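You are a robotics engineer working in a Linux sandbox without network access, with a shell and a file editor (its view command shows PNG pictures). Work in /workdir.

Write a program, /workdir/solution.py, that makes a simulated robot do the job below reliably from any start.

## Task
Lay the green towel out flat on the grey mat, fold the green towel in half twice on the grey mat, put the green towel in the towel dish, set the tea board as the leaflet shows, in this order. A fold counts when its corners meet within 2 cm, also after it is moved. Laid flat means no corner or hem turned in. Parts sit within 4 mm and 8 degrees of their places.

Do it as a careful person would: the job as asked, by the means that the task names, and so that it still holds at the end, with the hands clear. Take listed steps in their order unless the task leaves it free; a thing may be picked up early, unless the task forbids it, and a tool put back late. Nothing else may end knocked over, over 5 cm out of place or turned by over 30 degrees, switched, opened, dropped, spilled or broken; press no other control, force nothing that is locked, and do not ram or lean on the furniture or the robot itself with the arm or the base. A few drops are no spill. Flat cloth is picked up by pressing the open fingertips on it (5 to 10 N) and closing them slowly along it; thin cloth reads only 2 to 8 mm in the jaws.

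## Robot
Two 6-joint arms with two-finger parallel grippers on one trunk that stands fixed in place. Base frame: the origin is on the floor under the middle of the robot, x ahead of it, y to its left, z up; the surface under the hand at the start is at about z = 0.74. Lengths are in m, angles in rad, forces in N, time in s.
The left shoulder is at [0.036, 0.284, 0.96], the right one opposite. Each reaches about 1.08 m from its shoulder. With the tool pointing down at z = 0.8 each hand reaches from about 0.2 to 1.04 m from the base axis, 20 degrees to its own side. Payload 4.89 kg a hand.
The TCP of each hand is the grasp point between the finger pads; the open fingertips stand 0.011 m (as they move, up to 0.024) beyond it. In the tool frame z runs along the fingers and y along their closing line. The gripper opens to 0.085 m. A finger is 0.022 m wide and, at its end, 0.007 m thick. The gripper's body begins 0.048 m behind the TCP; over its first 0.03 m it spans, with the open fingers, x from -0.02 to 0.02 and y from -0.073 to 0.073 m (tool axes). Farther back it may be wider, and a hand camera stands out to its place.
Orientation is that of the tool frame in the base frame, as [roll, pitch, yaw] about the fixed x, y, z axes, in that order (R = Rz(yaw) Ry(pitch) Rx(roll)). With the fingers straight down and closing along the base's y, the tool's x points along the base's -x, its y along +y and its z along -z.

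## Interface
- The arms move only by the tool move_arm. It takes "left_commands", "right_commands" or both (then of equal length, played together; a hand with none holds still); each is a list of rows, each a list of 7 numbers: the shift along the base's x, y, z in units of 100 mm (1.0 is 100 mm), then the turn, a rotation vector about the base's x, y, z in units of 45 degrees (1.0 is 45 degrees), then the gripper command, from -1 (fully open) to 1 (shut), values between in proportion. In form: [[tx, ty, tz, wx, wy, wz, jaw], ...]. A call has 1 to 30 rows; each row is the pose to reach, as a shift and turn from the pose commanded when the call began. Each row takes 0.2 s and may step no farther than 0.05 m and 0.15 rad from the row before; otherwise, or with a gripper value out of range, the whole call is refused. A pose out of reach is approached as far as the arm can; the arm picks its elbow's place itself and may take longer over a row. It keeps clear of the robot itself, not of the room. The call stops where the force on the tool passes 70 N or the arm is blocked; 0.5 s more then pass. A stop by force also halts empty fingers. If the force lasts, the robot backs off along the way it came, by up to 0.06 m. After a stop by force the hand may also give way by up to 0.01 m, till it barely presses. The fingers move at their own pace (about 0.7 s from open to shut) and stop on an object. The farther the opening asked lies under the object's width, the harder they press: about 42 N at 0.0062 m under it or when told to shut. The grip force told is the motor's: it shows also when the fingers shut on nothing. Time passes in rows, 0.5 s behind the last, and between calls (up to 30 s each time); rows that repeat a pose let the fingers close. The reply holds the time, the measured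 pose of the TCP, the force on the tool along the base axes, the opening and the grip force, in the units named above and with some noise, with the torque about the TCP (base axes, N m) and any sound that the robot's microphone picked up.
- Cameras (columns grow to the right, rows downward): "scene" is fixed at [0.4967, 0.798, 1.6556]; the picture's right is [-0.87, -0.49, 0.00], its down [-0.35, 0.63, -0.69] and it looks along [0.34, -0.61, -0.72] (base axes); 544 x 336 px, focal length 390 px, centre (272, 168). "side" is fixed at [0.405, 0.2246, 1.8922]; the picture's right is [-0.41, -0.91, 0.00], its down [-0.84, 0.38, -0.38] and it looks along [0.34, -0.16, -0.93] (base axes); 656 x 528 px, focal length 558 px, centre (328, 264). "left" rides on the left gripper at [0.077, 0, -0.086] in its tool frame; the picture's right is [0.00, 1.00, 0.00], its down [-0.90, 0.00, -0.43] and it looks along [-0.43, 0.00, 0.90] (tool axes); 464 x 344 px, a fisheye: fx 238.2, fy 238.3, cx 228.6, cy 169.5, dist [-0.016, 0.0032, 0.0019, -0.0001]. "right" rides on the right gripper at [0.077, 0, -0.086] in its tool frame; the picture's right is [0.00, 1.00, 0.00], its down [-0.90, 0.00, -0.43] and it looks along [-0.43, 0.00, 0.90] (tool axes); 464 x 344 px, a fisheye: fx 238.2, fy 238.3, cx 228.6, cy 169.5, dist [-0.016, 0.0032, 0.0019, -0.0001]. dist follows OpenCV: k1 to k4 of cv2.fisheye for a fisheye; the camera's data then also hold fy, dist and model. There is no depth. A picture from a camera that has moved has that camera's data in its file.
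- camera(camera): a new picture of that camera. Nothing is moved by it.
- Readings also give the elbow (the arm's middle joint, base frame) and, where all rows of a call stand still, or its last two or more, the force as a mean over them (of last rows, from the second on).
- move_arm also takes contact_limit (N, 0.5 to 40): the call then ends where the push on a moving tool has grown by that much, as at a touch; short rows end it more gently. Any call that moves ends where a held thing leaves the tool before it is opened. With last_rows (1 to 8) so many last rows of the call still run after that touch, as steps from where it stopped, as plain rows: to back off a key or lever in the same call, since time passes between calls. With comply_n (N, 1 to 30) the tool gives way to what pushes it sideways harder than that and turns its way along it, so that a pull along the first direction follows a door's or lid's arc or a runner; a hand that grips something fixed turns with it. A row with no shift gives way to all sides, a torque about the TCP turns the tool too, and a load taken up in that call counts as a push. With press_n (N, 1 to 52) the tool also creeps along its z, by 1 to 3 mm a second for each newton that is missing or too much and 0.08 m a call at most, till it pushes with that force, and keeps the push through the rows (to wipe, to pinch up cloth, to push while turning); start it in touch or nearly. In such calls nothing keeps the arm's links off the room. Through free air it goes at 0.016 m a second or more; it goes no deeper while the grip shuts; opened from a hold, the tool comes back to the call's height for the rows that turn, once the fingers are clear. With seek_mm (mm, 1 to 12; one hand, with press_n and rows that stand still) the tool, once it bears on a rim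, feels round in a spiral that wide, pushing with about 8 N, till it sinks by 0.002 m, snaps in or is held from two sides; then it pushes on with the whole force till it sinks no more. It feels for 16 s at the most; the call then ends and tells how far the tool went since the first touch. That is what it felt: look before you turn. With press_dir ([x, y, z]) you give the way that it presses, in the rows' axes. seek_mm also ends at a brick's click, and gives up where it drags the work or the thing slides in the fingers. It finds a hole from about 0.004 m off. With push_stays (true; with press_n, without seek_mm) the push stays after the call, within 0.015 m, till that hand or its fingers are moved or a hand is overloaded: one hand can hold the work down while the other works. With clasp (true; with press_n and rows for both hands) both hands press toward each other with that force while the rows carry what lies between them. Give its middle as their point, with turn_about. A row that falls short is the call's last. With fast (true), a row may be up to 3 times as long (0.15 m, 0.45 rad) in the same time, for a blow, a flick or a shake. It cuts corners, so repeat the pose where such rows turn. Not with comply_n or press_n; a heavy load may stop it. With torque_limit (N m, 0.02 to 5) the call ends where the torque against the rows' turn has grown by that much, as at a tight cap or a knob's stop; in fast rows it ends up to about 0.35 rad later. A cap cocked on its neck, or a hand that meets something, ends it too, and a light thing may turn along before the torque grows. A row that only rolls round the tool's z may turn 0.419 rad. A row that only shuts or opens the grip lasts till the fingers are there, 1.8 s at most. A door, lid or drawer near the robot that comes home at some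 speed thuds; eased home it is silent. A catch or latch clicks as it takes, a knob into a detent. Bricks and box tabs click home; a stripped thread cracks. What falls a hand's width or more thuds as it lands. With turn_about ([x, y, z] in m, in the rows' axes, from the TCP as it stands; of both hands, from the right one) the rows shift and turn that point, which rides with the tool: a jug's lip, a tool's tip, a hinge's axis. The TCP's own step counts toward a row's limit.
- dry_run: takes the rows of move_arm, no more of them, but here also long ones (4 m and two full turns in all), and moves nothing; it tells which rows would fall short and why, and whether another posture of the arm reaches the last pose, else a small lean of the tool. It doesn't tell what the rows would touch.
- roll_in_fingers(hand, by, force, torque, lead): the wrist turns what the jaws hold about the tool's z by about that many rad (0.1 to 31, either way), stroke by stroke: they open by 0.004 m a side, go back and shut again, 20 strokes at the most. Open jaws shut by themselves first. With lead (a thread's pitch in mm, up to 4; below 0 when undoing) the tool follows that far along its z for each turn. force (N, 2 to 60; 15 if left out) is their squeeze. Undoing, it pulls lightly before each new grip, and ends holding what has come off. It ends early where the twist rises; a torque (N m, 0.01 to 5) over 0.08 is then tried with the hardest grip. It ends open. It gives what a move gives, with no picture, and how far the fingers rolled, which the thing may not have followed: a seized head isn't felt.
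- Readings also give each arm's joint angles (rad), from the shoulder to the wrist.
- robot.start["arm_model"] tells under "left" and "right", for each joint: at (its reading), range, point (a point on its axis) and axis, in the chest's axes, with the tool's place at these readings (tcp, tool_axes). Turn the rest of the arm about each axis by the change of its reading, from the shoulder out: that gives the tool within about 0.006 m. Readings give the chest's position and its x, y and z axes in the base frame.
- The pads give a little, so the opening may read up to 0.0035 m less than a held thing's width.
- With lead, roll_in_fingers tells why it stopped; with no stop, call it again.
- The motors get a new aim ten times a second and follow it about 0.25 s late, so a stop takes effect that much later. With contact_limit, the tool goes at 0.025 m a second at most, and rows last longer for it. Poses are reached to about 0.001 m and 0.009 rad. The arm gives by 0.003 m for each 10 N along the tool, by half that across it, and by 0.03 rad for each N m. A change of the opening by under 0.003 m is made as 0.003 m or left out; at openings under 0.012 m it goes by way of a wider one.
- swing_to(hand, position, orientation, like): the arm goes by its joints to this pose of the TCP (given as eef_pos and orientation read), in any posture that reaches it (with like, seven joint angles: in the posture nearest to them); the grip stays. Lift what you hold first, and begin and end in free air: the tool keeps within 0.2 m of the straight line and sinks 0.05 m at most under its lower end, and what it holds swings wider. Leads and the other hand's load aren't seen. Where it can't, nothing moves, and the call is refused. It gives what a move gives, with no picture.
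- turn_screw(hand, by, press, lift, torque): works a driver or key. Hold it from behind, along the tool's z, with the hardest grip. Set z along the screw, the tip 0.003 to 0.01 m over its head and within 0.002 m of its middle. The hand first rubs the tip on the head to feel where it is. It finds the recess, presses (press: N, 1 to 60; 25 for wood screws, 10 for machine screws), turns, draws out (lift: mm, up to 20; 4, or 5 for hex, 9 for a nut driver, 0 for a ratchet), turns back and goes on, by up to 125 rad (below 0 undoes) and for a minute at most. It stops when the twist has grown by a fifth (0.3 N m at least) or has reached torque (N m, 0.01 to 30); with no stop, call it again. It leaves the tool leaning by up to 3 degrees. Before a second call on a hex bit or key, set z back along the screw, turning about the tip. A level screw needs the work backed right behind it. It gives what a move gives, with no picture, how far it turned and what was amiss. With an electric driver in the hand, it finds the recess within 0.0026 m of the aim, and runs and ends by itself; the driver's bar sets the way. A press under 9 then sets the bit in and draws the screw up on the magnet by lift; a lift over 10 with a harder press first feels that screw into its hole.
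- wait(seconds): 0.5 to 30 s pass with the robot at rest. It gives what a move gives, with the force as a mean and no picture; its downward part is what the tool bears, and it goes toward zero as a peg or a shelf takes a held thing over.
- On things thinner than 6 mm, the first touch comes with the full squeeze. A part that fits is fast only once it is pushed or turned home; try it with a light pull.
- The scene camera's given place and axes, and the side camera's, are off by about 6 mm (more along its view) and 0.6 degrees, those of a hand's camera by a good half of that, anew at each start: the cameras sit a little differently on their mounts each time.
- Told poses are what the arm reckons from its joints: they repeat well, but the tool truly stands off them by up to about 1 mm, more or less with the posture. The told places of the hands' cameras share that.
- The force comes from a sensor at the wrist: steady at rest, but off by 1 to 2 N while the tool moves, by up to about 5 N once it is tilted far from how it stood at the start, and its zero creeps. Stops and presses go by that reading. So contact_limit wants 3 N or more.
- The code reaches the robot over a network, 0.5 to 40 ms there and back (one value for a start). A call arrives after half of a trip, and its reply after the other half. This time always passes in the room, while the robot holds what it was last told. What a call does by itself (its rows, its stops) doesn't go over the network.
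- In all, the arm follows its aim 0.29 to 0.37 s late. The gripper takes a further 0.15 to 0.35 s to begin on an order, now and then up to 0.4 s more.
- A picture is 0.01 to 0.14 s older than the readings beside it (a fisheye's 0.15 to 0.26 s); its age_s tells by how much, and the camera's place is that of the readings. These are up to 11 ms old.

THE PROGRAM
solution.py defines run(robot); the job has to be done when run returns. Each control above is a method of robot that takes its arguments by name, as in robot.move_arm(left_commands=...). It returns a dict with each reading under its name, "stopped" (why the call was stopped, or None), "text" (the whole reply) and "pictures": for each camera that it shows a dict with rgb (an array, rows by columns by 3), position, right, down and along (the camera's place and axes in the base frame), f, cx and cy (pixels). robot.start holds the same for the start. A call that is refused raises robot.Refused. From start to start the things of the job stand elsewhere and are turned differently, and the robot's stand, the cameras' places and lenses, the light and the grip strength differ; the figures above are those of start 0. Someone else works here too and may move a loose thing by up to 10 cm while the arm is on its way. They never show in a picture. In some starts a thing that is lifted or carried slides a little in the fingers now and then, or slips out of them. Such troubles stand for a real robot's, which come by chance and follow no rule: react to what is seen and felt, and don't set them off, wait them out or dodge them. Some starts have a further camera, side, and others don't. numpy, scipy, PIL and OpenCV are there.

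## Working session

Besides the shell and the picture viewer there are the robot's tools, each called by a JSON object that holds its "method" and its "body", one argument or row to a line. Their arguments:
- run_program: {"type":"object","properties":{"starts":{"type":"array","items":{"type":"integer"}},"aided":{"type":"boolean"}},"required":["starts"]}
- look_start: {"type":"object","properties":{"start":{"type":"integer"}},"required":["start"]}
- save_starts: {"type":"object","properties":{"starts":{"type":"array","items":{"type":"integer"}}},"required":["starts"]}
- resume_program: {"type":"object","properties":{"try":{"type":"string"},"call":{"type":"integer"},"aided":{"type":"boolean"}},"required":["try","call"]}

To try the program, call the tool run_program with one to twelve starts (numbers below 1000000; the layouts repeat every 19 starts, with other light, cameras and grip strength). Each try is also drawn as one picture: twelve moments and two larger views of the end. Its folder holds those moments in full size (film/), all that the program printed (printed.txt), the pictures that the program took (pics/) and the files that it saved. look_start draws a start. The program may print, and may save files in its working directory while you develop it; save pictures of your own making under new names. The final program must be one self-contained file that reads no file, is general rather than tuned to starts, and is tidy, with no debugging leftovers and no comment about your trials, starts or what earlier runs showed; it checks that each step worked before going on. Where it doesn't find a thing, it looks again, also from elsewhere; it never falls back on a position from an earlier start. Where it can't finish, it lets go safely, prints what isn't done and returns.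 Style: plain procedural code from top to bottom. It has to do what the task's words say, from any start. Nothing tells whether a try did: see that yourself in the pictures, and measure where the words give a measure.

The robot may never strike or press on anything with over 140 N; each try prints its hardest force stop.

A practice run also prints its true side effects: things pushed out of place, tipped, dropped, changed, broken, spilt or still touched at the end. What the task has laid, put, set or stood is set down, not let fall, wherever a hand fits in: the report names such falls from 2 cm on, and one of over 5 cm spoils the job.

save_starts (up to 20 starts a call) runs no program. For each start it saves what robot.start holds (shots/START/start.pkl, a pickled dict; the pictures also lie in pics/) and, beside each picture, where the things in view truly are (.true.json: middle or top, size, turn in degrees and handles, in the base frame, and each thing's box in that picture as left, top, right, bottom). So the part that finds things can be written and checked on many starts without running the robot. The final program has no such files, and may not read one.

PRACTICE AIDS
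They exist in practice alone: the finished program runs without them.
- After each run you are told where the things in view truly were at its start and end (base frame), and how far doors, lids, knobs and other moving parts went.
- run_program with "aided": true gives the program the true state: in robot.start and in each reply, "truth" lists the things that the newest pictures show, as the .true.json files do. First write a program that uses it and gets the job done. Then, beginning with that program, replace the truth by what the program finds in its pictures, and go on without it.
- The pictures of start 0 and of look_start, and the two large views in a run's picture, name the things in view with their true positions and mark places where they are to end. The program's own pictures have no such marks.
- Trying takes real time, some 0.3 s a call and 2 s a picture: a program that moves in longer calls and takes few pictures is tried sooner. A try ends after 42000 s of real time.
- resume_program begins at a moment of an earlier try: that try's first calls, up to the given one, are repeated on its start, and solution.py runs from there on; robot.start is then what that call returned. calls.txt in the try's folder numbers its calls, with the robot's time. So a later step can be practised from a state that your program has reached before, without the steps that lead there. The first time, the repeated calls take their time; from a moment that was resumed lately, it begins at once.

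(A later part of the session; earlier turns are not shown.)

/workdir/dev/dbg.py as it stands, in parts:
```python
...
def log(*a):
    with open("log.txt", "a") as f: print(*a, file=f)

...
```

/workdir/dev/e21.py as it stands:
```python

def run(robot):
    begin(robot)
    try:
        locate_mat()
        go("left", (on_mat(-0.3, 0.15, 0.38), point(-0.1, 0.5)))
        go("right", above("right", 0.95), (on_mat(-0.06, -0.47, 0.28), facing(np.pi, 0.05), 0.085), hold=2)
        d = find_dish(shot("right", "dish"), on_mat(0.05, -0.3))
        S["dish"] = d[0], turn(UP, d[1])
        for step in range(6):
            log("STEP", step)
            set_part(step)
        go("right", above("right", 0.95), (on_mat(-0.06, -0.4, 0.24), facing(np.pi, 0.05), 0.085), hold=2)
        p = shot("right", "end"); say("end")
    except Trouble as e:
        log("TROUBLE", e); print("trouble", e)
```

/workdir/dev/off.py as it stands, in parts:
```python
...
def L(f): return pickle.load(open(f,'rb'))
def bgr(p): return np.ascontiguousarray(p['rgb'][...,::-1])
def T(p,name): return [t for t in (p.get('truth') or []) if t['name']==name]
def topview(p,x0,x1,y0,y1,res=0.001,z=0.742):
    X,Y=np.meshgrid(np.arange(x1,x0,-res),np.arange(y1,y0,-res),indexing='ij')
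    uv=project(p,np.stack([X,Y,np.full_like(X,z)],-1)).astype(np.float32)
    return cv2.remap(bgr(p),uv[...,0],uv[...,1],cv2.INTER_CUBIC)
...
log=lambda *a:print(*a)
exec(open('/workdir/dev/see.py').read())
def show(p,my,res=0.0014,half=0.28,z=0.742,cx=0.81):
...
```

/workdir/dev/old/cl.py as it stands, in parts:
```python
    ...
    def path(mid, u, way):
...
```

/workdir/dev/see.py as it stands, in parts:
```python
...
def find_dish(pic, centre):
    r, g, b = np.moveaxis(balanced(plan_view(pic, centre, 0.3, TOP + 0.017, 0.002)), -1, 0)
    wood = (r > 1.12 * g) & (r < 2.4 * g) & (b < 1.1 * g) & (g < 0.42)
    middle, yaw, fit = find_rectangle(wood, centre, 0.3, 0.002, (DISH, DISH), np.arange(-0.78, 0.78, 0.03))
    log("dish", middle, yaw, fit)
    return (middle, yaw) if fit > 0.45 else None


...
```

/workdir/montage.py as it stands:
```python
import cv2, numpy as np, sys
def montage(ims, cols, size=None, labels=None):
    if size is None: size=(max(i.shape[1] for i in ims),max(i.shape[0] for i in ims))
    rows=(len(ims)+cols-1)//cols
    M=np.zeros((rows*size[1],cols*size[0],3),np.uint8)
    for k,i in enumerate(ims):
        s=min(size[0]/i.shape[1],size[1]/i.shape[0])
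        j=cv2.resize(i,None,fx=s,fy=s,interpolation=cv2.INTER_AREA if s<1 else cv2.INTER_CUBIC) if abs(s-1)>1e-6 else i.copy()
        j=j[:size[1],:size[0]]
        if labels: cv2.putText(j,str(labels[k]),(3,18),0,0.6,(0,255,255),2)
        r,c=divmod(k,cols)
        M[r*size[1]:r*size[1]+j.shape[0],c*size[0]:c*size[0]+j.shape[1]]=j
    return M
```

View /workdir/v/a.png

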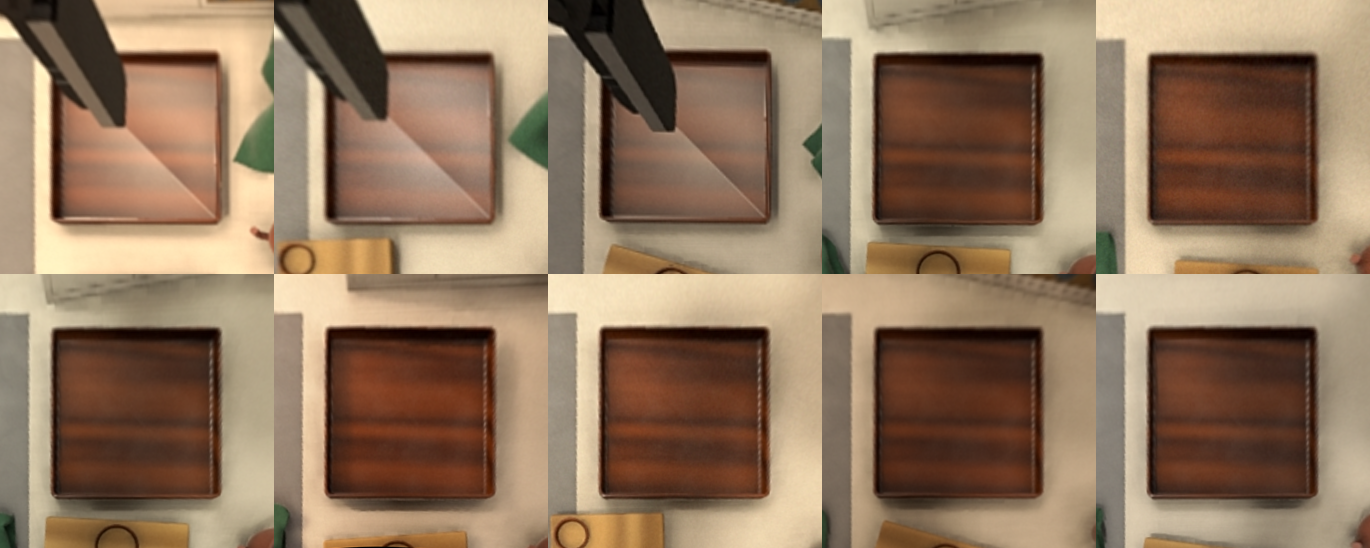

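```bash
cd /workdir && python3 - <<'E'
s=open('dev/see.py').read()
s=s.replace("wood = (r > 1.12 * g) & (r < 2.4 * g) & (b < 1.1 * g) & (g < 0.42)","wood = (r > 1.1 * g) & ((g < 0.35) | (r * b > 1.05 * g * g))")
open('dev/see.py','w').write(s)
E
python3 - <<'E'
import sys; sys.path.insert(0,'dev')
from off import *
for f in sorted(glob.glob('runs/064_*/k*dish.pkl'))+sorted(glob.glob('runs/06[12]_*/k*dishlook.pkl')):
    p=L(f); find_dish(p,p['mat']+[.05,-.3,0])
E
./mk.sh dev/tsee.py dev/fl.py dev/tea.py dev/e21.py
```

```text
dish [0.88279069 0.02459134 0.        ] 6.661338147750939e-16 0.808325469493866
dish [0.88259677 0.02648591 0.        ] 6.661338147750939e-16 0.7811111211776733
dish [ 0.88475209 -0.07647848  0.        ] 6.661338147750939e-16 0.7630317211151123
dish [0.88366129 0.12547466 0.        ] 6.661338147750939e-16 0.7178627252578735
dish [ 0.8843717  -0.02195222  0.        ] 6.661338147750939e-16 0.9521991014480591
dish [0.88201892 0.12560392 0.        ] 6.661338147750939e-16 0.9672225713729858
dish [ 0.88228295 -0.02183234  0.        ] 6.661338147750939e-16 0.9475186467170715
dish [0.88603373 0.02486351 0.        ] 6.661338147750939e-16 0.816904604434967
dish [0.88287494 0.02674416 0.        ] 6.661338147750939e-16 0.9373927712440491
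dish [ 0.88292843 -0.07440865  0.        ] 6.661338147750939e-16 0.9443392753601074
dish [0.88357718 0.12563959 0.        ] 6.661338147750939e-16 0.9668208360671997
```

{"method": "run_program", "body": {
  "starts": [0,6,7],
  "aided": true
}}

```text
start 0: the program ran to its end; ended at 394 s after 182 calls; force stops 0; side effects: none; picture: runs/065_start0/film.png
truly, at the start (base frame, m): green towel middle [0.973, -0.197, 0.758], its own corners [[0.983, -0.15, 0.741], [1.053, -0.249, 0.766], [0.984, -0.303, 0.741], [0.864, -0.089, 0.741]], 32% lying open; grey mat top [0.81, 0.37, 0.741], turned -90.0 degrees; towel dish top [0.885, 0.027, 0.744], turned -90.0 degrees; tea board middle [0.643, 0.024, 0.75], turned 92.0 degrees; clay teapot middle [0.761, -0.162, 0.766], turned -94.0 degrees; tea strainer middle [0.716, -0.289, 0.759], turned -172.0 degrees; teapot lid middle [0.779, -0.257, 0.756], turned -94.0 degrees; tasting cup middle [0.653, -0.111, 0.757], turned 87.0 degrees; tasting cup middle [0.642, -0.185, 0.757], turned -84.0 degrees; tasting cup middle [0.64, -0.26, 0.757], turned -64.0 degrees; leaflet middle [0.57, -0.447, 0.873], turned 0.0 degrees; brown sugar jar middle [0.605, -0.605, 0.807], turned 0.0 degrees; syrup stand middle [0.77, -0.65, 0.764], turned 0.0 degrees; pump collar middle [0.495, -0.63, 0.755], turned 0.0 degrees; honey jar middle [0.935, -0.605, 0.807], turned 0.0 degrees
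truly, at the end (base frame, m): green towel middle [0.973, -0.197, 0.758], its own corners [[0.983, -0.15, 0.741], [1.053, -0.249, 0.766], [0.984, -0.303, 0.741], [0.864, -0.089, 0.741]], 32% lying open; grey mat top [0.81, 0.37, 0.741], turned -90.0 degrees; towel dish top [0.885, 0.027, 0.744], turned -90.0 degrees; tea board middle [0.644, 0.024, 0.75], turned 92.0 degrees; clay teapot middle [0.608, 0.024, 0.782], turned 90.0 degrees; tea strainer middle [0.715, -0.288, 0.759], turned -164.0 degrees; teapot lid middle [0.779, -0.257, 0.756], turned -94.0 degrees; tasting cup middle [0.653, -0.111, 0.757], turned 87.0 degrees; tasting cup middle [0.642, -0.185, 0.757], turned -84.0 degrees; tasting cup middle [0.64, -0.26, 0.757], turned -64.0 degrees; leaflet middle [0.57, -0.447, 0.873], turned 0.0 degrees; brown sugar jar middle [0.605, -0.605, 0.807], turned 0.0 degrees; towel dish middle [0.885, 0.027, 0.75], turned -90.0 degrees; syrup stand middle [0.77, -0.65, 0.764], turned 0.0 degrees; honey jar middle [0.935, -0.605, 0.807], turned 0.0 degrees
trouble the strainer could not be set in its place

start 6: the program ran to its end; ended at 346 s after 180 calls; force stops 0; side effects: none; picture: runs/065_start6/film.png
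truly, at the start (base frame, m): green towel middle [0.919, -0.318, 0.76], its own corners [[0.963, -0.247, 0.741], [0.989, -0.376, 0.741], [0.889, -0.307, 0.781], [0.885, -0.214, 0.741]], 26% lying open; grey mat top [0.81, 0.27, 0.741], turned -90.0 degrees; towel dish top [0.885, -0.073, 0.744], turned -90.0 degrees; tea board middle [0.666, -0.048, 0.75], turned -106.0 degrees; clay teapot middle [0.742, -0.265, 0.766], turned -26.0 degrees; tea strainer middle [0.716, -0.382, 0.759], turned -162.0 degrees; teapot lid middle [0.785, -0.356, 0.756], turned -94.0 degrees; tasting cup middle [0.634, -0.205, 0.757], turned -9.0 degrees; tasting cup middle [0.625, -0.331, 0.757], turned -89.0 degrees; tasting cup middle [0.627, -0.394, 0.757], turned -4.0 degrees; leaflet middle [0.57, -0.546, 0.873], turned 0.0 degrees; brown sugar jar middle [0.605, -0.705, 0.807], turned 0.0 degrees; towel dish middle [0.885, -0.073, 0.75], turned -90.0 degrees
truly, at the end (base frame, m): green towel middle [0.919, -0.318, 0.76], its own corners [[0.963, -0.247, 0.741], [0.989, -0.376, 0.741], [0.889, -0.307, 0.781], [0.885, -0.214, 0.741]], 26% lying open; grey mat top [0.81, 0.27, 0.741], turned -90.0 degrees; towel dish top [0.885, -0.073, 0.744], turned -90.0 degrees; tea board middle [0.666, -0.048, 0.75], turned -106.0 degrees; clay teapot middle [0.701, -0.058, 0.782], turned -105.0 degrees; tea strainer middle [0.702, -0.057, 0.797], turned -160.0 degrees; teapot lid middle [0.701, -0.058, 0.826], turned -94.0 degrees; tasting cup middle [0.625, -0.035, 0.773], turned -10.0 degrees; tasting cup middle [0.609, -0.095, 0.773], turned -89.0 degrees; tasting cup middle [0.643, 0.025, 0.773], turned -4.0 degrees; towel dish middle [0.885, -0.073, 0.75], turned -90.0 degrees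; leaflet middle [1.158, -0.094, 0.873], turned -103.0 degrees

start 7: the program ran to its end; ended at 769 s after 398 calls; force stops 0; side effects: none; picture: runs/065_start7/film.png
truly, at the start (base frame, m): green towel middle [0.939, -0.115, 0.761], its own corners [[0.97, -0.043, 0.741], [1.022, -0.169, 0.741], [0.902, -0.136, 0.789], [0.889, -0.007, 0.741]], 31% lying open; grey mat top [0.81, 0.47, 0.741], turned -90.0 degrees; towel dish top [0.885, 0.127, 0.744], turned -90.0 degrees; tea board middle [0.656, 0.155, 0.75], turned -98.0 degrees; clay teapot middle [0.738, -0.051, 0.766], turned -70.0 degrees; tea strainer middle [0.709, -0.165, 0.759], turned -95.0 degrees; teapot lid middle [0.771, -0.174, 0.756], turned -93.0 degrees; tasting cup middle [0.645, 0.01, 0.757], turned -102.0 degrees; tasting cup middle [0.617, -0.105, 0.757], turned 25.0 degrees; tasting cup middle [0.64, -0.188, 0.757], turned 108.0 degrees; leaflet middle [0.57, -0.347, 0.873], turned 0.0 degrees; brown sugar jar middle [0.605, -0.505, 0.807], turned 0.0 degrees; towel dish middle [0.885, 0.127, 0.75], turned -90.0 degrees; syrup stand middle [0.77, -0.55, 0.764], turned 0.0 degrees
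truly, at the end (base frame, m): green towel middle [0.939, -0.115, 0.761], its own corners [[0.97, -0.043, 0.741], [1.022, -0.169, 0.741], [0.902, -0.136, 0.789], [0.889, -0.007, 0.741]], 31% lying open; grey mat top [0.81, 0.47, 0.741], turned -90.0 degrees; towel dish top [0.885, 0.127, 0.744], turned -90.0 degrees; tea board middle [0.654, 0.155, 0.75], turned -98.0 degrees; clay teapot middle [0.69, 0.151, 0.782], turned -87.0 degrees; tea strainer middle [0.691, 0.153, 0.797], turned -87.0 degrees; teapot lid middle [0.692, 0.153, 0.826], turned -78.0 degrees; tasting cup middle [0.613, 0.161, 0.773], turned -101.0 degrees; tasting cup middle [0.604, 0.099, 0.773], turned 25.0 degrees; tasting cup middle [0.621, 0.222, 0.773], turned -101.0 degrees; towel dish middle [0.885, 0.127, 0.75], turned -90.0 degrees
```

```bash
cd /workdir && cat > tl.sh <<'E'
#!/bin/bash
# tl.sh RUN START [regex]: the tea log in short
grep -vE "towel|^mat|^calib|^board|^dish" runs/$1_start$2/log.txt | sed -E 's/wall=[0-9]+//; s/\| l \[[^|]*//; s/ +/ /g' | grep -E "${3:-.}" | cut -c1-${4:-150}
E
chmod +x tl.sh; ./tl.sh 065 6 | grep -v found; echo; ./tl.sh 065 0 | head -60
```

```text
STEP 0
 spout widths [7.6, 6.6]
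 grip teapot yaw 5.85 -> 4.46 lean 0.0 room 0.0120 0.0120
 spout widths [7.1, 5.8]
 true teapot error [ 0.2 -0.4] foot 0.74 tilt 0 yaw -26.0 spout error 0.1
gripped t=45.9 | r [0.7426, -0.2658, 0.7743] F[0.0, -0.1, 0.1] w=0.0588
carried t=50.9 | r [0.7181, 0.0131, 0.8849] F[-0.2, -0.3, -1.2] w=0.0588
 true big ring error [ 1.2 -0.3] foot 0.74 tilt 0 yaw -106.0 
lowered t=60.0 | r [0.7011, -0.0578, 0.7901] F[0.4, -0.2, 2.4] w=0.0588
 lowered teapot high -0.0008 force [ 0.4 -0.2 3.4] bearing [-8.3 16.1 0. ]
 spout widths [6.7, 5.6]
 true teapot error [1.8 0.4] foot 0.756 tilt 0 yaw -106.0 spout error 0.8
 SITS teapot [0.5 1.5] turned 0.4
STEP 1
 grip strainer yaw 5.33 -> 5.33 lean 0.5 room 0.0120 0.0120
 true strainer error [-1.8 0.8] foot 0.74 tilt 0 yaw -162.0 
gripped t=80.8 | r [0.7084, -0.3732, 0.7928] F[2.2, 0.5, 0.0] w=0.04
carried t=86.4 | r [0.6561, 0.0004, 0.9338] F[2.3, 0.1, -0.5] w=0.04
 true teapot error [1. 0.7] foot 0.756 tilt 0 yaw -106.0 
lowered t=95.8 | r [0.6953, -0.0478, 0.8308] F[0.9, -0.2, 3.8] w=0.04
 lowered strainer high -0.0019 force [-1.1 -0.7 4.2] bearing [-14.9 -7.4 0. ]
 true strainer error [ 2.2 -0.2] foot 0.778 tilt 0 yaw -161.0 
 SITS strainer [ 3.2 -1.9] turned 0.0
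 grip strainer yaw 6.37 -> 6.37 lean 0.0 room 0.0120 0.0120
 true strainer error [ 3.2 -1.4] foot 0.778 tilt 0 yaw -161.0 
gripped t=119.9 | r [0.7051, -0.0595, 0.8322] F[-0.1, -0.3, 0.2] w=0.0396
carried t=123.3 | r [0.6246, -0.0666, 0.9336] F[0.2, -0.4, -0.4] w=0.0396
 true teapot error [1.9 0.3] foot 0.756 tilt 0 yaw -105.0 
lowered t=132.8 | r [0.7037, -0.0576, 0.8321] F[-0.1, -0.6, 4.0] w=0.0396
 lowered strainer high -0.0004 force [-0.5 -0.2 3.9] bearing [ 1. -21.9 0. ]
 true strainer error [ 0.6 -3.2] foot 0.778 tilt 0 yaw -161.0 
 SITS strainer [-2.4 -2.6] turned 0.0
 grip strainer yaw 6.37 -> 6.37 lean 0.0 room 0.0120 0.0120
 true strainer error [ 4.2 -2. ] foot 0.778 tilt 0 yaw -161.0 
gripped t=158.8 | r [0.7042, -0.059, 0.8323] F[0.2, -0.2, 0.0] w=0.0396
carried t=162.5 | r [0.6239, -0.0669, 0.9344] F[0.2, -0.5, -0.4] w=0.0396
 true teapot error [1.6 0.1] foot 0.756 tilt 0 yaw -105.0 
lowered t=169.2 | r [0.7031, -0.0583, 0.8574] F[0.4, -0.4, 3.3] w=0.0396
 lowered strainer high 0.0249 force [0.3 0.3 3.2] bearing [-14.1 -11.8 0. ]
lowered t=173.8 | r [0.7038, -0.0566, 0.8569] F[0.1, -0.6, 3.7] w=0.0396
 lowered strainer high 0.0244 force [ 0.3 -0.1 4. ] bearing [-20.5 -0.6 0. ]
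lowered t=178.4 | r [0.7049, -0.0569, 0.8563] F[0.7, -0.4, 3.7] w=0.0396
 lowered strainer high 0.0238 force [ 0.3 -0.1 3.8] bearing [-25.8 1.6 0. ]
lowered t=185.3 | r [0.7069, -0.0568, 0.8332] F[0.2, -0.6, 3.4] w=0.0396
 lowered strainer high 0.0007 force [-0.1 -0.4 3.7] bearing [15.7 0.8 -0. ]
 true strainer error [ 0. -4.] foot 0.778 tilt 0 yaw -160.0 
 SITS strainer [-0.6 -2.1] turned 0.0
STEP 2
 grip lid yaw 4.81 -> 4.81 lean 0.3 room 0.0120 0.0120
 true lid error [ 0.7 -0.3] foot 0.74 tilt 0 yaw -94.0 
gripped t=208.5 | r [0.786, -0.3504, 0.7827] F[2.0, 0.2, 0.0] w=0.0136
carried t=214.3 | r [0.6918, 0.0147, 0.9438] F[2.1, -0.2, -0.4] w=0.0136
 true strainer error [-0.1 -2.9] foot 0.778 tilt 0 yaw -160.0 
lowered t=224.2 | r [0.7016, -0.053, 0.8524] F[0.9, -0.4, 4.1] w=0.0136
 lowered lid high -0.0003 force [-0.8 -0.5 4.2] bearing [-3. 1.5 0. ]
 true lid error [0.6 1.4] foot 0.81 tilt 0 yaw -94.0 
 SITS lid [-0.2 2.3] turned 0.0
STEP 3
 grip cup yaw 6.11 -> 6.11 lean 0.0 room 0.0120 0.0120
 true cup error [0.9 0.2] foot 0.74 tilt 0 yaw -9.0 
gripped t=247.8 | r [0.635, -0.2044, 0.7803] F[0.0, -0.5, 0.1] w=0.0456
carried t=252.0 | r [0.5517, -0.0261, 0.8851] F[0.4, -0.8, -0.5] w=0.0456
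 true small ring error [0. 0.5] foot 0.74 tilt 0 yaw -106.0 
lowered t=261.2 | r [0.6265, -0.0363, 0.7962] F[-0.3, -0.7, 2.5] w=0.0456
 lowered cup high -0.0010 force [-0.6 0. 2.7] bearing [23.1 -7.5 0. ]
 true cup error [ 1.6 -0.7] foot 0.756 tilt 0 yaw -10.0 
 SITS cup [-0.1 0.5] turned 0.0
STEP 4
 grip cup yaw 4.94 -> 4.94 lean 0.3 room 0.0120 0.0120
 true cup error [ 0.4 -0.4] foot 0.74 tilt 0 yaw -89.0 
gripped t=284.4 | r [0.625, -0.3287, 0.781] F[1.6, 0.1, -0.2] w=0.0444
carried t=289.6 | r [0.5917, -0.0242, 0.8854] F[1.9, -0.5, -1.1] w=0.0444
 true small ring error [-0.8 -0.3] foot 0.74 tilt 0 yaw -106.0 
lowered t=299.0 | r [0.6088, -0.0927, 0.7971] F[1.3, -1.2, 4.5] w=0.0444
 lowered cup high -0.0009 force [-0.9 -0.8 4.9] bearing [-6.6 8.3 0. ]
 true cup error [ 0.7 -0.3] foot 0.756 tilt 0 yaw -89.0 
 SITS cup [0.8 0.3] turned 0.0
STEP 5
 grip cup yaw 4.94 -> 4.94 lean 0.5 room 0.0120 0.0120
 true cup error [ 0.6 -0.6] foot 0.74 tilt 0 yaw -4.0 
gripped t=320.1 | r [0.6271, -0.3902, 0.7809] F[3.2, 0.1, -0.1] w=0.0444
carried t=326.3 | r [0.6235, 0.0923, 0.8842] F[3.1, 0.1, -1.0] w=0.0444
 true small ring error [-0.4 2. ] foot 0.74 tilt 0 yaw -106.0 
lowered t=335.9 | r [0.6424, 0.0288, 0.797] F[2.3, -0.7, 3.8] w=0.0444
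 lowered cup high -0.0005 force [-0.4 -0.8 4.5] bearing [-21.2 -11.8 0. ]
 true cup error [ 0.6 -0.3] foot 0.756 tilt 0 yaw -4.0 
 SITS cup [0.5 0.8] turned 0.0
end t=346.3 | r [0.7493, -0.13, 0.9811] F[-0.1, -0.7, -0.6] w=0.0853

STEP 0
 found small ring [0.6868 0.0242 0.757 ] 1.00
 found small ring [0.6849 0.0852 0.757 ] 1.00
 found small ring [ 0.6888 -0.0368 0.757 ] 0.97
 found strainer [ 0.716 -0.2921 0.74 ] 0.86
 found lid [ 0.7791 -0.2578 0.74 ] 1.00
 found lid [0.9043 0.0169 0.74 ] 0.84
 found lid [0.9164 0.1048 0.74 ] 0.79
 found cup [ 0.64 -0.2587 0.74 ] 1.00
 found cup [ 0.6427 -0.1844 0.74 ] 1.00
 found cup [ 0.6538 -0.1112 0.74 ] 1.00
 found small ring [ 0.6883 -0.0368 0.757 ] 1.00
 found small ring [0.6857 0.0248 0.757 ] 1.00
 found small ring [0.6833 0.0858 0.757 ] 1.00
 found strainer [ 0.7158 -0.2906 0.74 ] 0.84
 found lid [ 0.7787 -0.2588 0.74 ] 0.96
 found cup [ 0.6393 -0.2586 0.74 ] 1.00
 found cup [ 0.6421 -0.1846 0.74 ] 1.00
 found cup [ 0.6533 -0.1115 0.74 ] 1.00
 found small ring [0.6878 0.023 0.757 ] 1.00
 found small ring [0.6858 0.084 0.757 ] 1.00
 found small ring [ 0.6898 -0.0388 0.757 ] 0.97
 found teapot [ 0.7598 -0.1626 0.74 ] 0.99
 found strainer [ 0.7171 -0.2898 0.74 ] 0.91
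 found lid [ 0.7794 -0.258 0.74 ] 1.00
 found cup [ 0.641 -0.2595 0.74 ] 1.00
 found cup [ 0.6437 -0.1847 0.74 ] 1.00
 found cup [ 0.6547 -0.112 0.74 ] 1.00
 spout widths [6.1, 7.4]
 grip teapot yaw 1.43 -> 1.55 lean 0.0 room 0.0120 0.0120
 found teapot [ 0.7621 -0.1616 0.74 ] 1.00
 spout widths [7.9, 6.8]
 grip teapot yaw 4.68 -> 1.65 lean 0.0 room 0.0120 0.0120
 found teapot [ 0.7605 -0.1598 0.74 ] 0.89
 spout widths [6.7, 5.7]
 true teapot error [0. 1.2] foot 0.74 tilt 0 yaw -94.0 spout error -0.9
gripped t=58.0 | r [0.7607, -0.1604, 0.7742] F[-0.6, -0.3, 1.0] w=0.0589
carried t=65.6 | r [0.6159, -0.0543, 0.8858] F[0.3, -0.5, -0.5] w=0.0589
 found big ring [0.6088 0.0216 0.757 ] 1.00
 true big ring error [ 1.1 -0.8] foot 0.74 tilt 0 yaw 92.0 
lowered t=75.2 | r [0.6086, 0.022, 0.7903] F[-0.5, 0.2, 2.5] w=0.0589
 lowered teapot high -0.0006 force [-0.7 0.4 3.2] bearing [ 60.3 -17.9 0. ]
 found teapot [0.6091 0.0224 0.757 ] 0.83
 spout widths [7.3, 5.9]
 true teapot error [ 1.3 -0.8] foot 0.756 tilt 0 yaw 93.0 spout error 179.4
 SITS teapot [ 1.7 -0.7] turned -179.6
 found small ring [ 0.689 -0.0369 0.757 ] 1.00
 found small ring [0.687 0.0242 0.757 ] 1.00
 found small ring [0.6848 0.0852 0.757 ] 1.00
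 found teapot [0.6072 0.0256 0.74 ] 0.84
 found strainer [ 0.716 -0.2903 0.74 ] 0.87
 found lid [ 0.7789 -0.258 0.74 ] 1.00
 found lid [0.9043 0.0166 0.74 ] 0.84
 found cup [ 0.6398 -0.2589 0.74 ] 1.00
 found cup [ 0.6424 -0.1846 0.74 ] 1.00
 found cup [ 0.6536 -0.1113 0.74 ] 1.00
 grip teapot yaw 1.56 -> 4.69 lean 0.0 room 0.0120 0.0120
 found teapot [0.6089 0.0221 0.757 ] 0.87
 spout widths [4.7, 6.4]
 grip teapot yaw 4.81 -> 4.80 lean 0.0 room 0.0120 0.0120
```

```bash
cd /workdir && rm -f v/a.png; python3 - <<'E'
import sys; sys.path.insert(0,'dev')
from off import *
ims=[]
for s in (0,6,7):
  row=[]
  for f in sorted(glob.glob(f'runs/065_start{s}/k*close_teapot.pkl'))[:4]:
    p=L(f); t=T(p,'clay teapot')[0]; c=t['centre']; h=0.063
    row.append(cv2.resize(topview(p,c[0]-h,c[0]+h,c[1]-h,c[1]+h,h/100,t['foot_top_z'][0]+0.043),(200,200)))
  fs=sorted(glob.glob(f'runs/065_start{s}/k*close_strainer.pkl'))
  for f in (fs[0],fs[1],fs[-1]):
    p=L(f); t=T(p,'tea strainer')[0]; c=t['centre']; h=0.035
    row.append(cv2.resize(topview(p,c[0]-h,c[0]+h,c[1]-h,c[1]+h,h/100,t['foot_top_z'][1]),(200,200)))
  ims.append(np.hstack(row))
cv2.imwrite('v/a.png',np.vstack(ims))
E
./tl.sh 065 0 'SITS|grip |lowered [a-z]+ high|true|STEP|not taken' | tail -32;  ./tl.sh 065 7 'SITS|lowered [a-z]+ high|STEP|not taken' 
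```

```text
 lowered teapot high 0.0010 force [-0.4 0. 4.2] bearing [ 2. -4.3 0. ]
 true teapot error [ 0. -0.4] foot 0.756 tilt 0 yaw 90.0 spout error -0.1
 SITS teapot [0.8 0.5] turned -2.0
STEP 1
 grip strainer yaw 4.81 -> 4.81 lean 0.5 room 0.0120 0.0120
 true strainer error [1. 3.2] foot 0.74 tilt 0 yaw -172.0 
 true teapot None -
 lowered strainer high 0.0003 force [-0.2 -0.1 3. ] bearing [-0. -6.3 0. ]
 grip strainer yaw 4.81 -> 4.81 lean 0.5 room 0.0120 0.0120
 true strainer error [0.1 2.9] foot 0.74 tilt 0 yaw -171.0 
 true teapot None -
 lowered strainer high 0.0008 force [-0.9 -0.5 2.2] bearing [ 34.2 -26.7 0. ]
 grip strainer yaw 4.81 -> 4.81 lean 0.5 room 0.0120 0.0120
 true strainer error [-1.3 1.5] foot 0.74 tilt 0 yaw -164.0 
 true teapot None -
 lowered strainer high 0.0000 force [-0.8 -1. 4.8] bearing [ 2.5 5.6 -0. ]
 grip strainer yaw 4.81 -> 4.81 lean 0.5 room 0.0120 0.0120
 true strainer error [-0.9 1.8] foot 0.74 tilt 0 yaw -164.0 
 true teapot None -
 lowered strainer high 0.0007 force [-1. 0.1 2.9] bearing [ 40.3 -28.4 0. ]
 grip strainer yaw 4.81 -> 4.81 lean 0.5 room 0.0120 0.0120
 true strainer error [-1.2 1.8] foot 0.74 tilt 0 yaw -164.0 
 true teapot None -
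 lowered strainer high -0.0006 force [-0.6 -0.3 2.4] bearing [ 8.2 -25.1 0. ]
 grip strainer yaw 4.94 -> 4.94 lean 0.5 room 0.0120 0.0120
 true strainer error [0.1 2.3] foot 0.74 tilt 0 yaw -163.0 
 true teapot None -
 lowered strainer high 0.0003 force [ 0.3 -0.4 2.6] bearing [-34.6 1.3 0. ]
 grip strainer yaw 4.94 -> 4.94 lean 0.5 room 0.0120 0.0120
 true strainer error [-1.7 1.9] foot 0.74 tilt 0 yaw -163.0 
 true teapot None -
 lowered strainer high 0.0001 force [-0.4 -0.3 3.3] bearing [15.4 11.5 -0. ]
STEP 0
 lowered teapot high -0.0012 force [-0.5 -0.2 3.5] bearing [10.8 -7.4 0. ]
 SITS teapot [-0.6 0.5] turned 0.0
STEP 1
 lowered strainer high -0.0025 force [-1.8 -0.9 4.9] bearing [12.2 14.6 -0. ]
 SITS strainer [3.5 0.2] turned 0.0
 lowered strainer high 0.0205 force [-0.1 -0.1 0.4] bearing [52.4 22.6 -0. ]
 lowered strainer high 0.0185 force [1.3 1. 2.6] bearing [ 6.4 -24.3 0. ]
 lowered strainer high 0.0181 force [0.8 0.2 3.8] bearing [-24.4 -18.6 0. ]
 lowered strainer high 0.0178 force [0.5 0. 2.2] bearing [ 8. -16.8 0. ]
 lowered strainer high 0.0183 force [1.6 0.7 3.8] bearing [ 5.1 -6.4 0. ]
 lowered strainer high 0.0181 force [0.4 0.1 5.3] bearing [ 0.4 -3.3 0. ]
 lowered strainer high 0.0183 force [1.4 0.6 3.8] bearing [-23.7 -0.8 0. ]
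 lowered strainer high 0.0213 force [-0.1 -0.5 1.4] bearing [23.7 65.4 -0. ]
 lowered strainer high 0.0211 force [-0.1 0.2 0.2] bearing [ 52.1 -34.7 0. ]
 lowered strainer high 0.0247 force [0.3 0.6 3.7] bearing [ -9. -14.8 0. ]
 lowered strainer high 0.0238 force [1.2 0.1 4.9] bearing [-28.6 -14.2 0. ]
 lowered strainer high 0.0230 force [0.9 0.7 3.8] bearing [-36. -45.1 0. ]
 lowered strainer high 0.0187 force [ 1.3 -0.2 -0.2] bearing [-138.9 84. 0. ]
 lowered strainer high 0.0197 force [0.3 1.1 3.4] bearing [ 10. -28.1 0. ]
 lowered strainer high 0.0014 force [ 2.2 -0.5 4. ] bearing [-1.6 2.6 0. ]
 SITS strainer [5.4 1.7] turned 0.0
 lowered strainer high 0.0023 force [1.2 1.1 3.4] bearing [ 13.5 -22.1 0. ]
 lowered strainer high 0.0023 force [1.5 0.2 3.6] bearing [ 6.6 -2.6 0. ]
 lowered strainer high 0.0026 force [ 0.9 -0.3 3. ] bearing [11.5 17.5 -0. ]
 lowered strainer high 0.0025 force [ 0.1 -0.1 4.1] bearing [-10.4 -8.3 0. ]
 lowered strainer high 0.0014 force [0.5 0.6 3.2] bearing [ 39.1 -15.5 0. ]
 SITS strainer [0.2 1.3] turned 0.0
STEP 2
 lowered lid high 0.0345 force [-0.2 0.5 6.6] bearing [20.5 3.9 -0. ]
 lowered lid high 0.0346 force [-1.2 0.5 6. ] bearing [ 9.7 3.8 -0. ]
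 lowered lid high 0.0344 force [-0.4 -0.8 4.8] bearing [ 20.1 -12.8 0. ]
 lowered lid high 0.0345 force [-0.3 -0.7 5.7] bearing [ 0.2 -4.3 0. ]
 lowered lid high 0.0343 force [-0.4 0. 5.9] bearing [ 0.7 -9.2 0. ]
 lowered lid high 0.0343 force [-0.6 -0.2 5.9] bearing [ 3.9 -15.9 0. ]
 lowered lid high 0.0343 force [-0.4 -0.6 6.1] bearing [-4.8 -2.5 0. ]
 lowered lid high -0.0000 force [-0.9 -1.1 4.3] bearing [ 2.1 -6.8 0. ]
 lowered lid high 0.0343 force [ 0. -0.6 5.8] bearing [ -6.1 -13.2 0. ]
 lowered lid high 0.0341 force [-0.6 -0.3 5.9] bearing [ 9.7 -18. 0. ]
 lowered lid high 0.0343 force [-0.2 -0.9 5.6] bearing [ 0.7 2.9 -0. ]
 lowered lid high 0.0343 force [-0.3 -0.7 5.6] bearing [-1.4 -6.8 0. ]
 lowered lid high 0.0341 force [-0.4 -0.7 5.6] bearing [-0.1 -8.6 0. ]
 lowered lid high 0.0339 force [-0.6 -0.7 6.9] bearing [-3.9 9.3 0. ]
 lowered lid high 0.0339 force [ 0. -0.6 6. ] bearing [-9.7 1.4 0. ]
 lowered lid high 0.0003 force [-1. -0.9 4.6] bearing [-9.1 12.9 0. ]
 lowered lid high 0.0343 force [-0.2 -0.3 5.6] bearing [ -0.5 -11. 0. ]
 lowered lid high 0.0344 force [-0.8 -0.8 5.8] bearing [ 7.9 1.4 -0. ]
 lowered lid high 0.0344 force [-0.2 0. 5.9] bearing [ -6. -18.2 0. ]
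 lowered lid high 0.0342 force [-0.7 -0.7 5.8] bearing [ 1.2 -2.8 0. ]
 lowered lid high 0.0340 force [-0.5 -0.5 5.7] bearing [-8.5 -0.8 0. ]
 lowered lid high 0.0342 force [-0.5 0.2 4.7] bearing [ 5.4 -12.7 0. ]
 lowered lid high 0.0339 force [0.3 0.5 5.8] bearing [-17.2 -17.9 0. ]
 lowered lid high 0.0005 force [-0.8 -1.2 6. ] bearing [-13.4 4.5 0. ]
 lowered lid high 0.0338 force [-0.2 -0.3 6. ] bearing [-4.7 -9.4 0. ]
 lowered lid high 0.0337 force [-0.7 -0.1 6. ] bearing [ 0.6 -9. 0. ]
 lowered lid high 0.0332 force [-0.9 -1.4 5.6] bearing [ 0.5 2.7 -0. ]
 lowered lid high 0.0321 force [-0.7 -0.8 5.8] bearing [-19.8 -7.5 0. ]
 lowered lid high 0.0228 force [ 0. -0.2 0.4] bearing [-11.4 68. 0. ]
 lowered lid high 0.0072 force [0.5 0.2 4.7] bearing [ 6.8 26.2 -0. ]
 lowered lid high 0.0069 force [0.3 0.2 5.1] bearing [ 9. 5.5 -0. ]
 lowered lid high 0.0003 force [-1.1 0.3 4.7] bearing [ 2.1 -18.1 0. ]
 lowered lid high 0.0001 force [-1.3 0.5 4.4] bearing [-19.5 -10.8 0. ]
 SITS lid [-0.3 1.4] turned 0.0
STEP 3
 lowered cup high -0.0004 force [0.8 0.5 4. ] bearing [-21.2 -24.7 0. ]
 SITS cup [0.2 1.1] turned 0.0
STEP 4
 lowered cup high -0.0003 force [-0.4 -0.2 3.6] bearing [ 13.6 -10.9 0. ]
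 SITS cup [0.2 0.4] turned 0.0
STEP 5
 lowered cup high -0.0010 force [-0.5 -0.1 4.9] bearing [ 17. -10.1 0. ]
 SITS cup [0.7 1.1] turned 0.0
```

View /workdir/v/a.png

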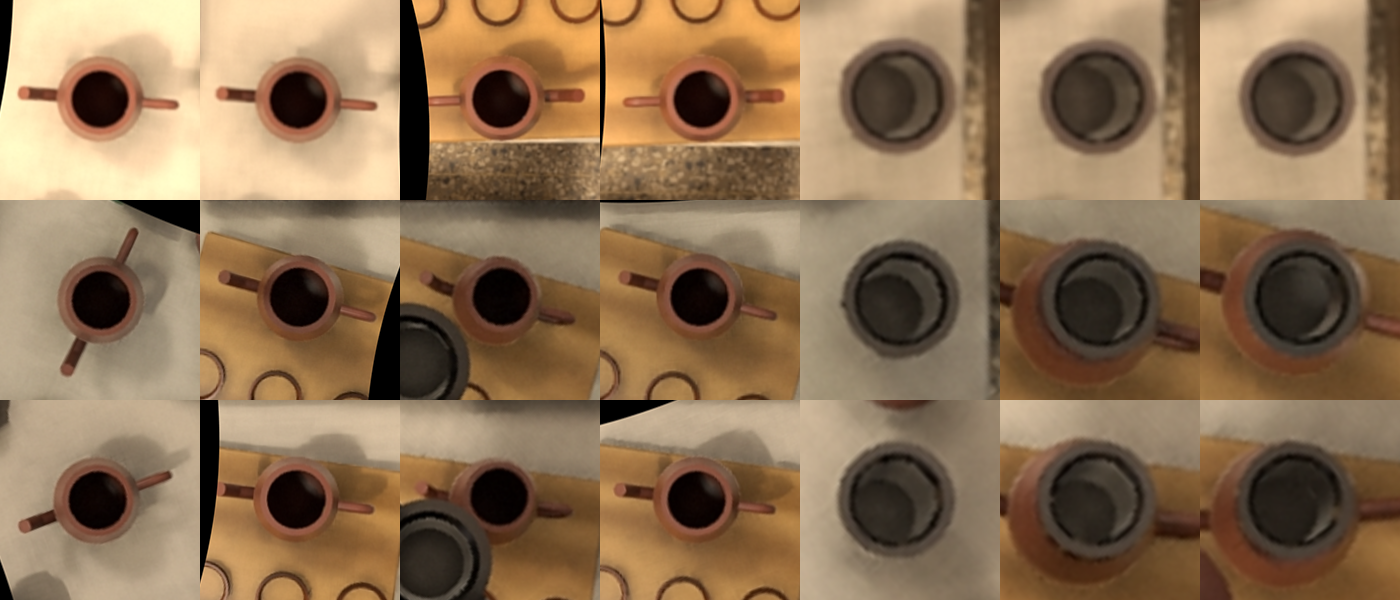

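```bash
cd /workdir && ./tl.sh 065 7 | grep -v found | sed -n '/STEP 2/,/STEP 3/p' | grep -vE "^ lowered" | awk 'NR<9 || NR>50' ; rm -f v/a.png; python3 - <<'E'
import sys; sys.path.insert(0,'dev')
from off import *
fs=sorted(glob.glob('runs/065_start7/k*close*.pkl')); i=[k for k,f in enumerate(fs) if 'lid' in f][0]
ims=[bgr(L(f)) for f in fs[i-1:i+2]]
cv2.imwrite('v/a.png',np.hstack(ims))
for f in fs[i-1:i+3]: print(f,[(t['name'],t['centre'],t['tilt'],t['foot_top_z']) for t in L(f)['truth'] if t['name'] in('teapot lid','tea strainer','clay teapot')])
E
```

```text
STEP 2
 grip lid yaw 5.07 -> 5.33 lean 0.5 room 0.0120 0.0120
 true lid error [0.6 2.1] foot 0.74 tilt 0 yaw -93.0 
gripped t=322.4 | r [0.7687, -0.1627, 0.7823] F[0.9, 0.5, -0.7] w=0.014
carried t=328.3 | r [0.6458, 0.2105, 0.9442] F[1.1, -0.2, -1.4] w=0.014
 true strainer error [1.1 1.9] foot 0.786 tilt 58 yaw -79.0 
lowered t=334.7 | r [0.6852, 0.1615, 0.8864] F[1.0, 1.1, 5.4] w=0.014
lowered t=339.3 | r [0.6849, 0.1602, 0.8865] F[0.2, 0.7, 4.2] w=0.014
lowered t=584.1 | r [0.6895, 0.163, 0.8591] F[1.5, 0.8, 3.6] w=0.014
lowered t=588.9 | r [0.6897, 0.1613, 0.8588] F[1.5, 0.3, 3.6] w=0.014
lowered t=603.9 | r [0.7722, -0.1624, 0.7822] F[0.5, 0.1, 4.1] w=0.014
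 grip lid yaw 5.07 -> 5.33 lean 0.5 room 0.0120 0.0120
 true lid error [0.8 1.7] foot 0.74 tilt 0 yaw -92.0 
gripped t=624.3 | r [0.7727, -0.1625, 0.7821] F[1.8, 0.0, -0.4] w=0.014
carried t=630.2 | r [0.6434, 0.2104, 0.9441] F[0.7, 0.2, -1.0] w=0.014
 true strainer error [2. 2.1] foot 0.778 tilt 0 yaw -87.0 
lowered t=639.7 | r [0.6867, 0.1616, 0.852] F[-0.7, 0.4, 3.1] w=0.014
 true lid error [-0.4 2.5] foot 0.81 tilt 0 yaw -78.0 
 SITS lid [-0.3 1.4] turned 0.0
STEP 3
runs/065_start7/k026_right_close_strainer.pkl [('clay teapot', [0.687, 0.15, 0.782], 0, [0.756, 0.808]), ('tea strainer', [0.69, 0.151, 0.817], 58, [0.786, 0.849]), ('teapot lid', [0.771, -0.174, 0.756], 0, [0.74, 0.772])]
runs/065_start7/k028_right_close_lid.pkl [('clay teapot', [0.687, 0.15, 0.782], 0, [0.756, 0.808]), ('tea strainer', [0.69, 0.151, 0.817], 58, [0.786, 0.849]), ('teapot lid', [0.771, -0.174, 0.756], 0, [0.74, 0.772])]
runs/065_start7/k029_right_close_strainer.pkl [('clay teapot', [0.687, 0.15, 0.782], 0, [0.756, 0.808]), ('tea strainer', [0.69, 0.151, 0.817], 58, [0.786, 0.849]), ('teapot lid', [0.652, 0.2, 0.917], 0, [0.901, 0.933])]
runs/065_start7/k031_right_close_lid.pkl [('clay teapot', [0.687, 0.15, 0.782], 0, [0.756, 0.808]), ('tea strainer', [0.691, 0.152, 0.817], 54, [0.785, 0.849]), ('teapot lid', [0.773, -0.174, 0.756], 0, [0.74, 0.772])]
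```

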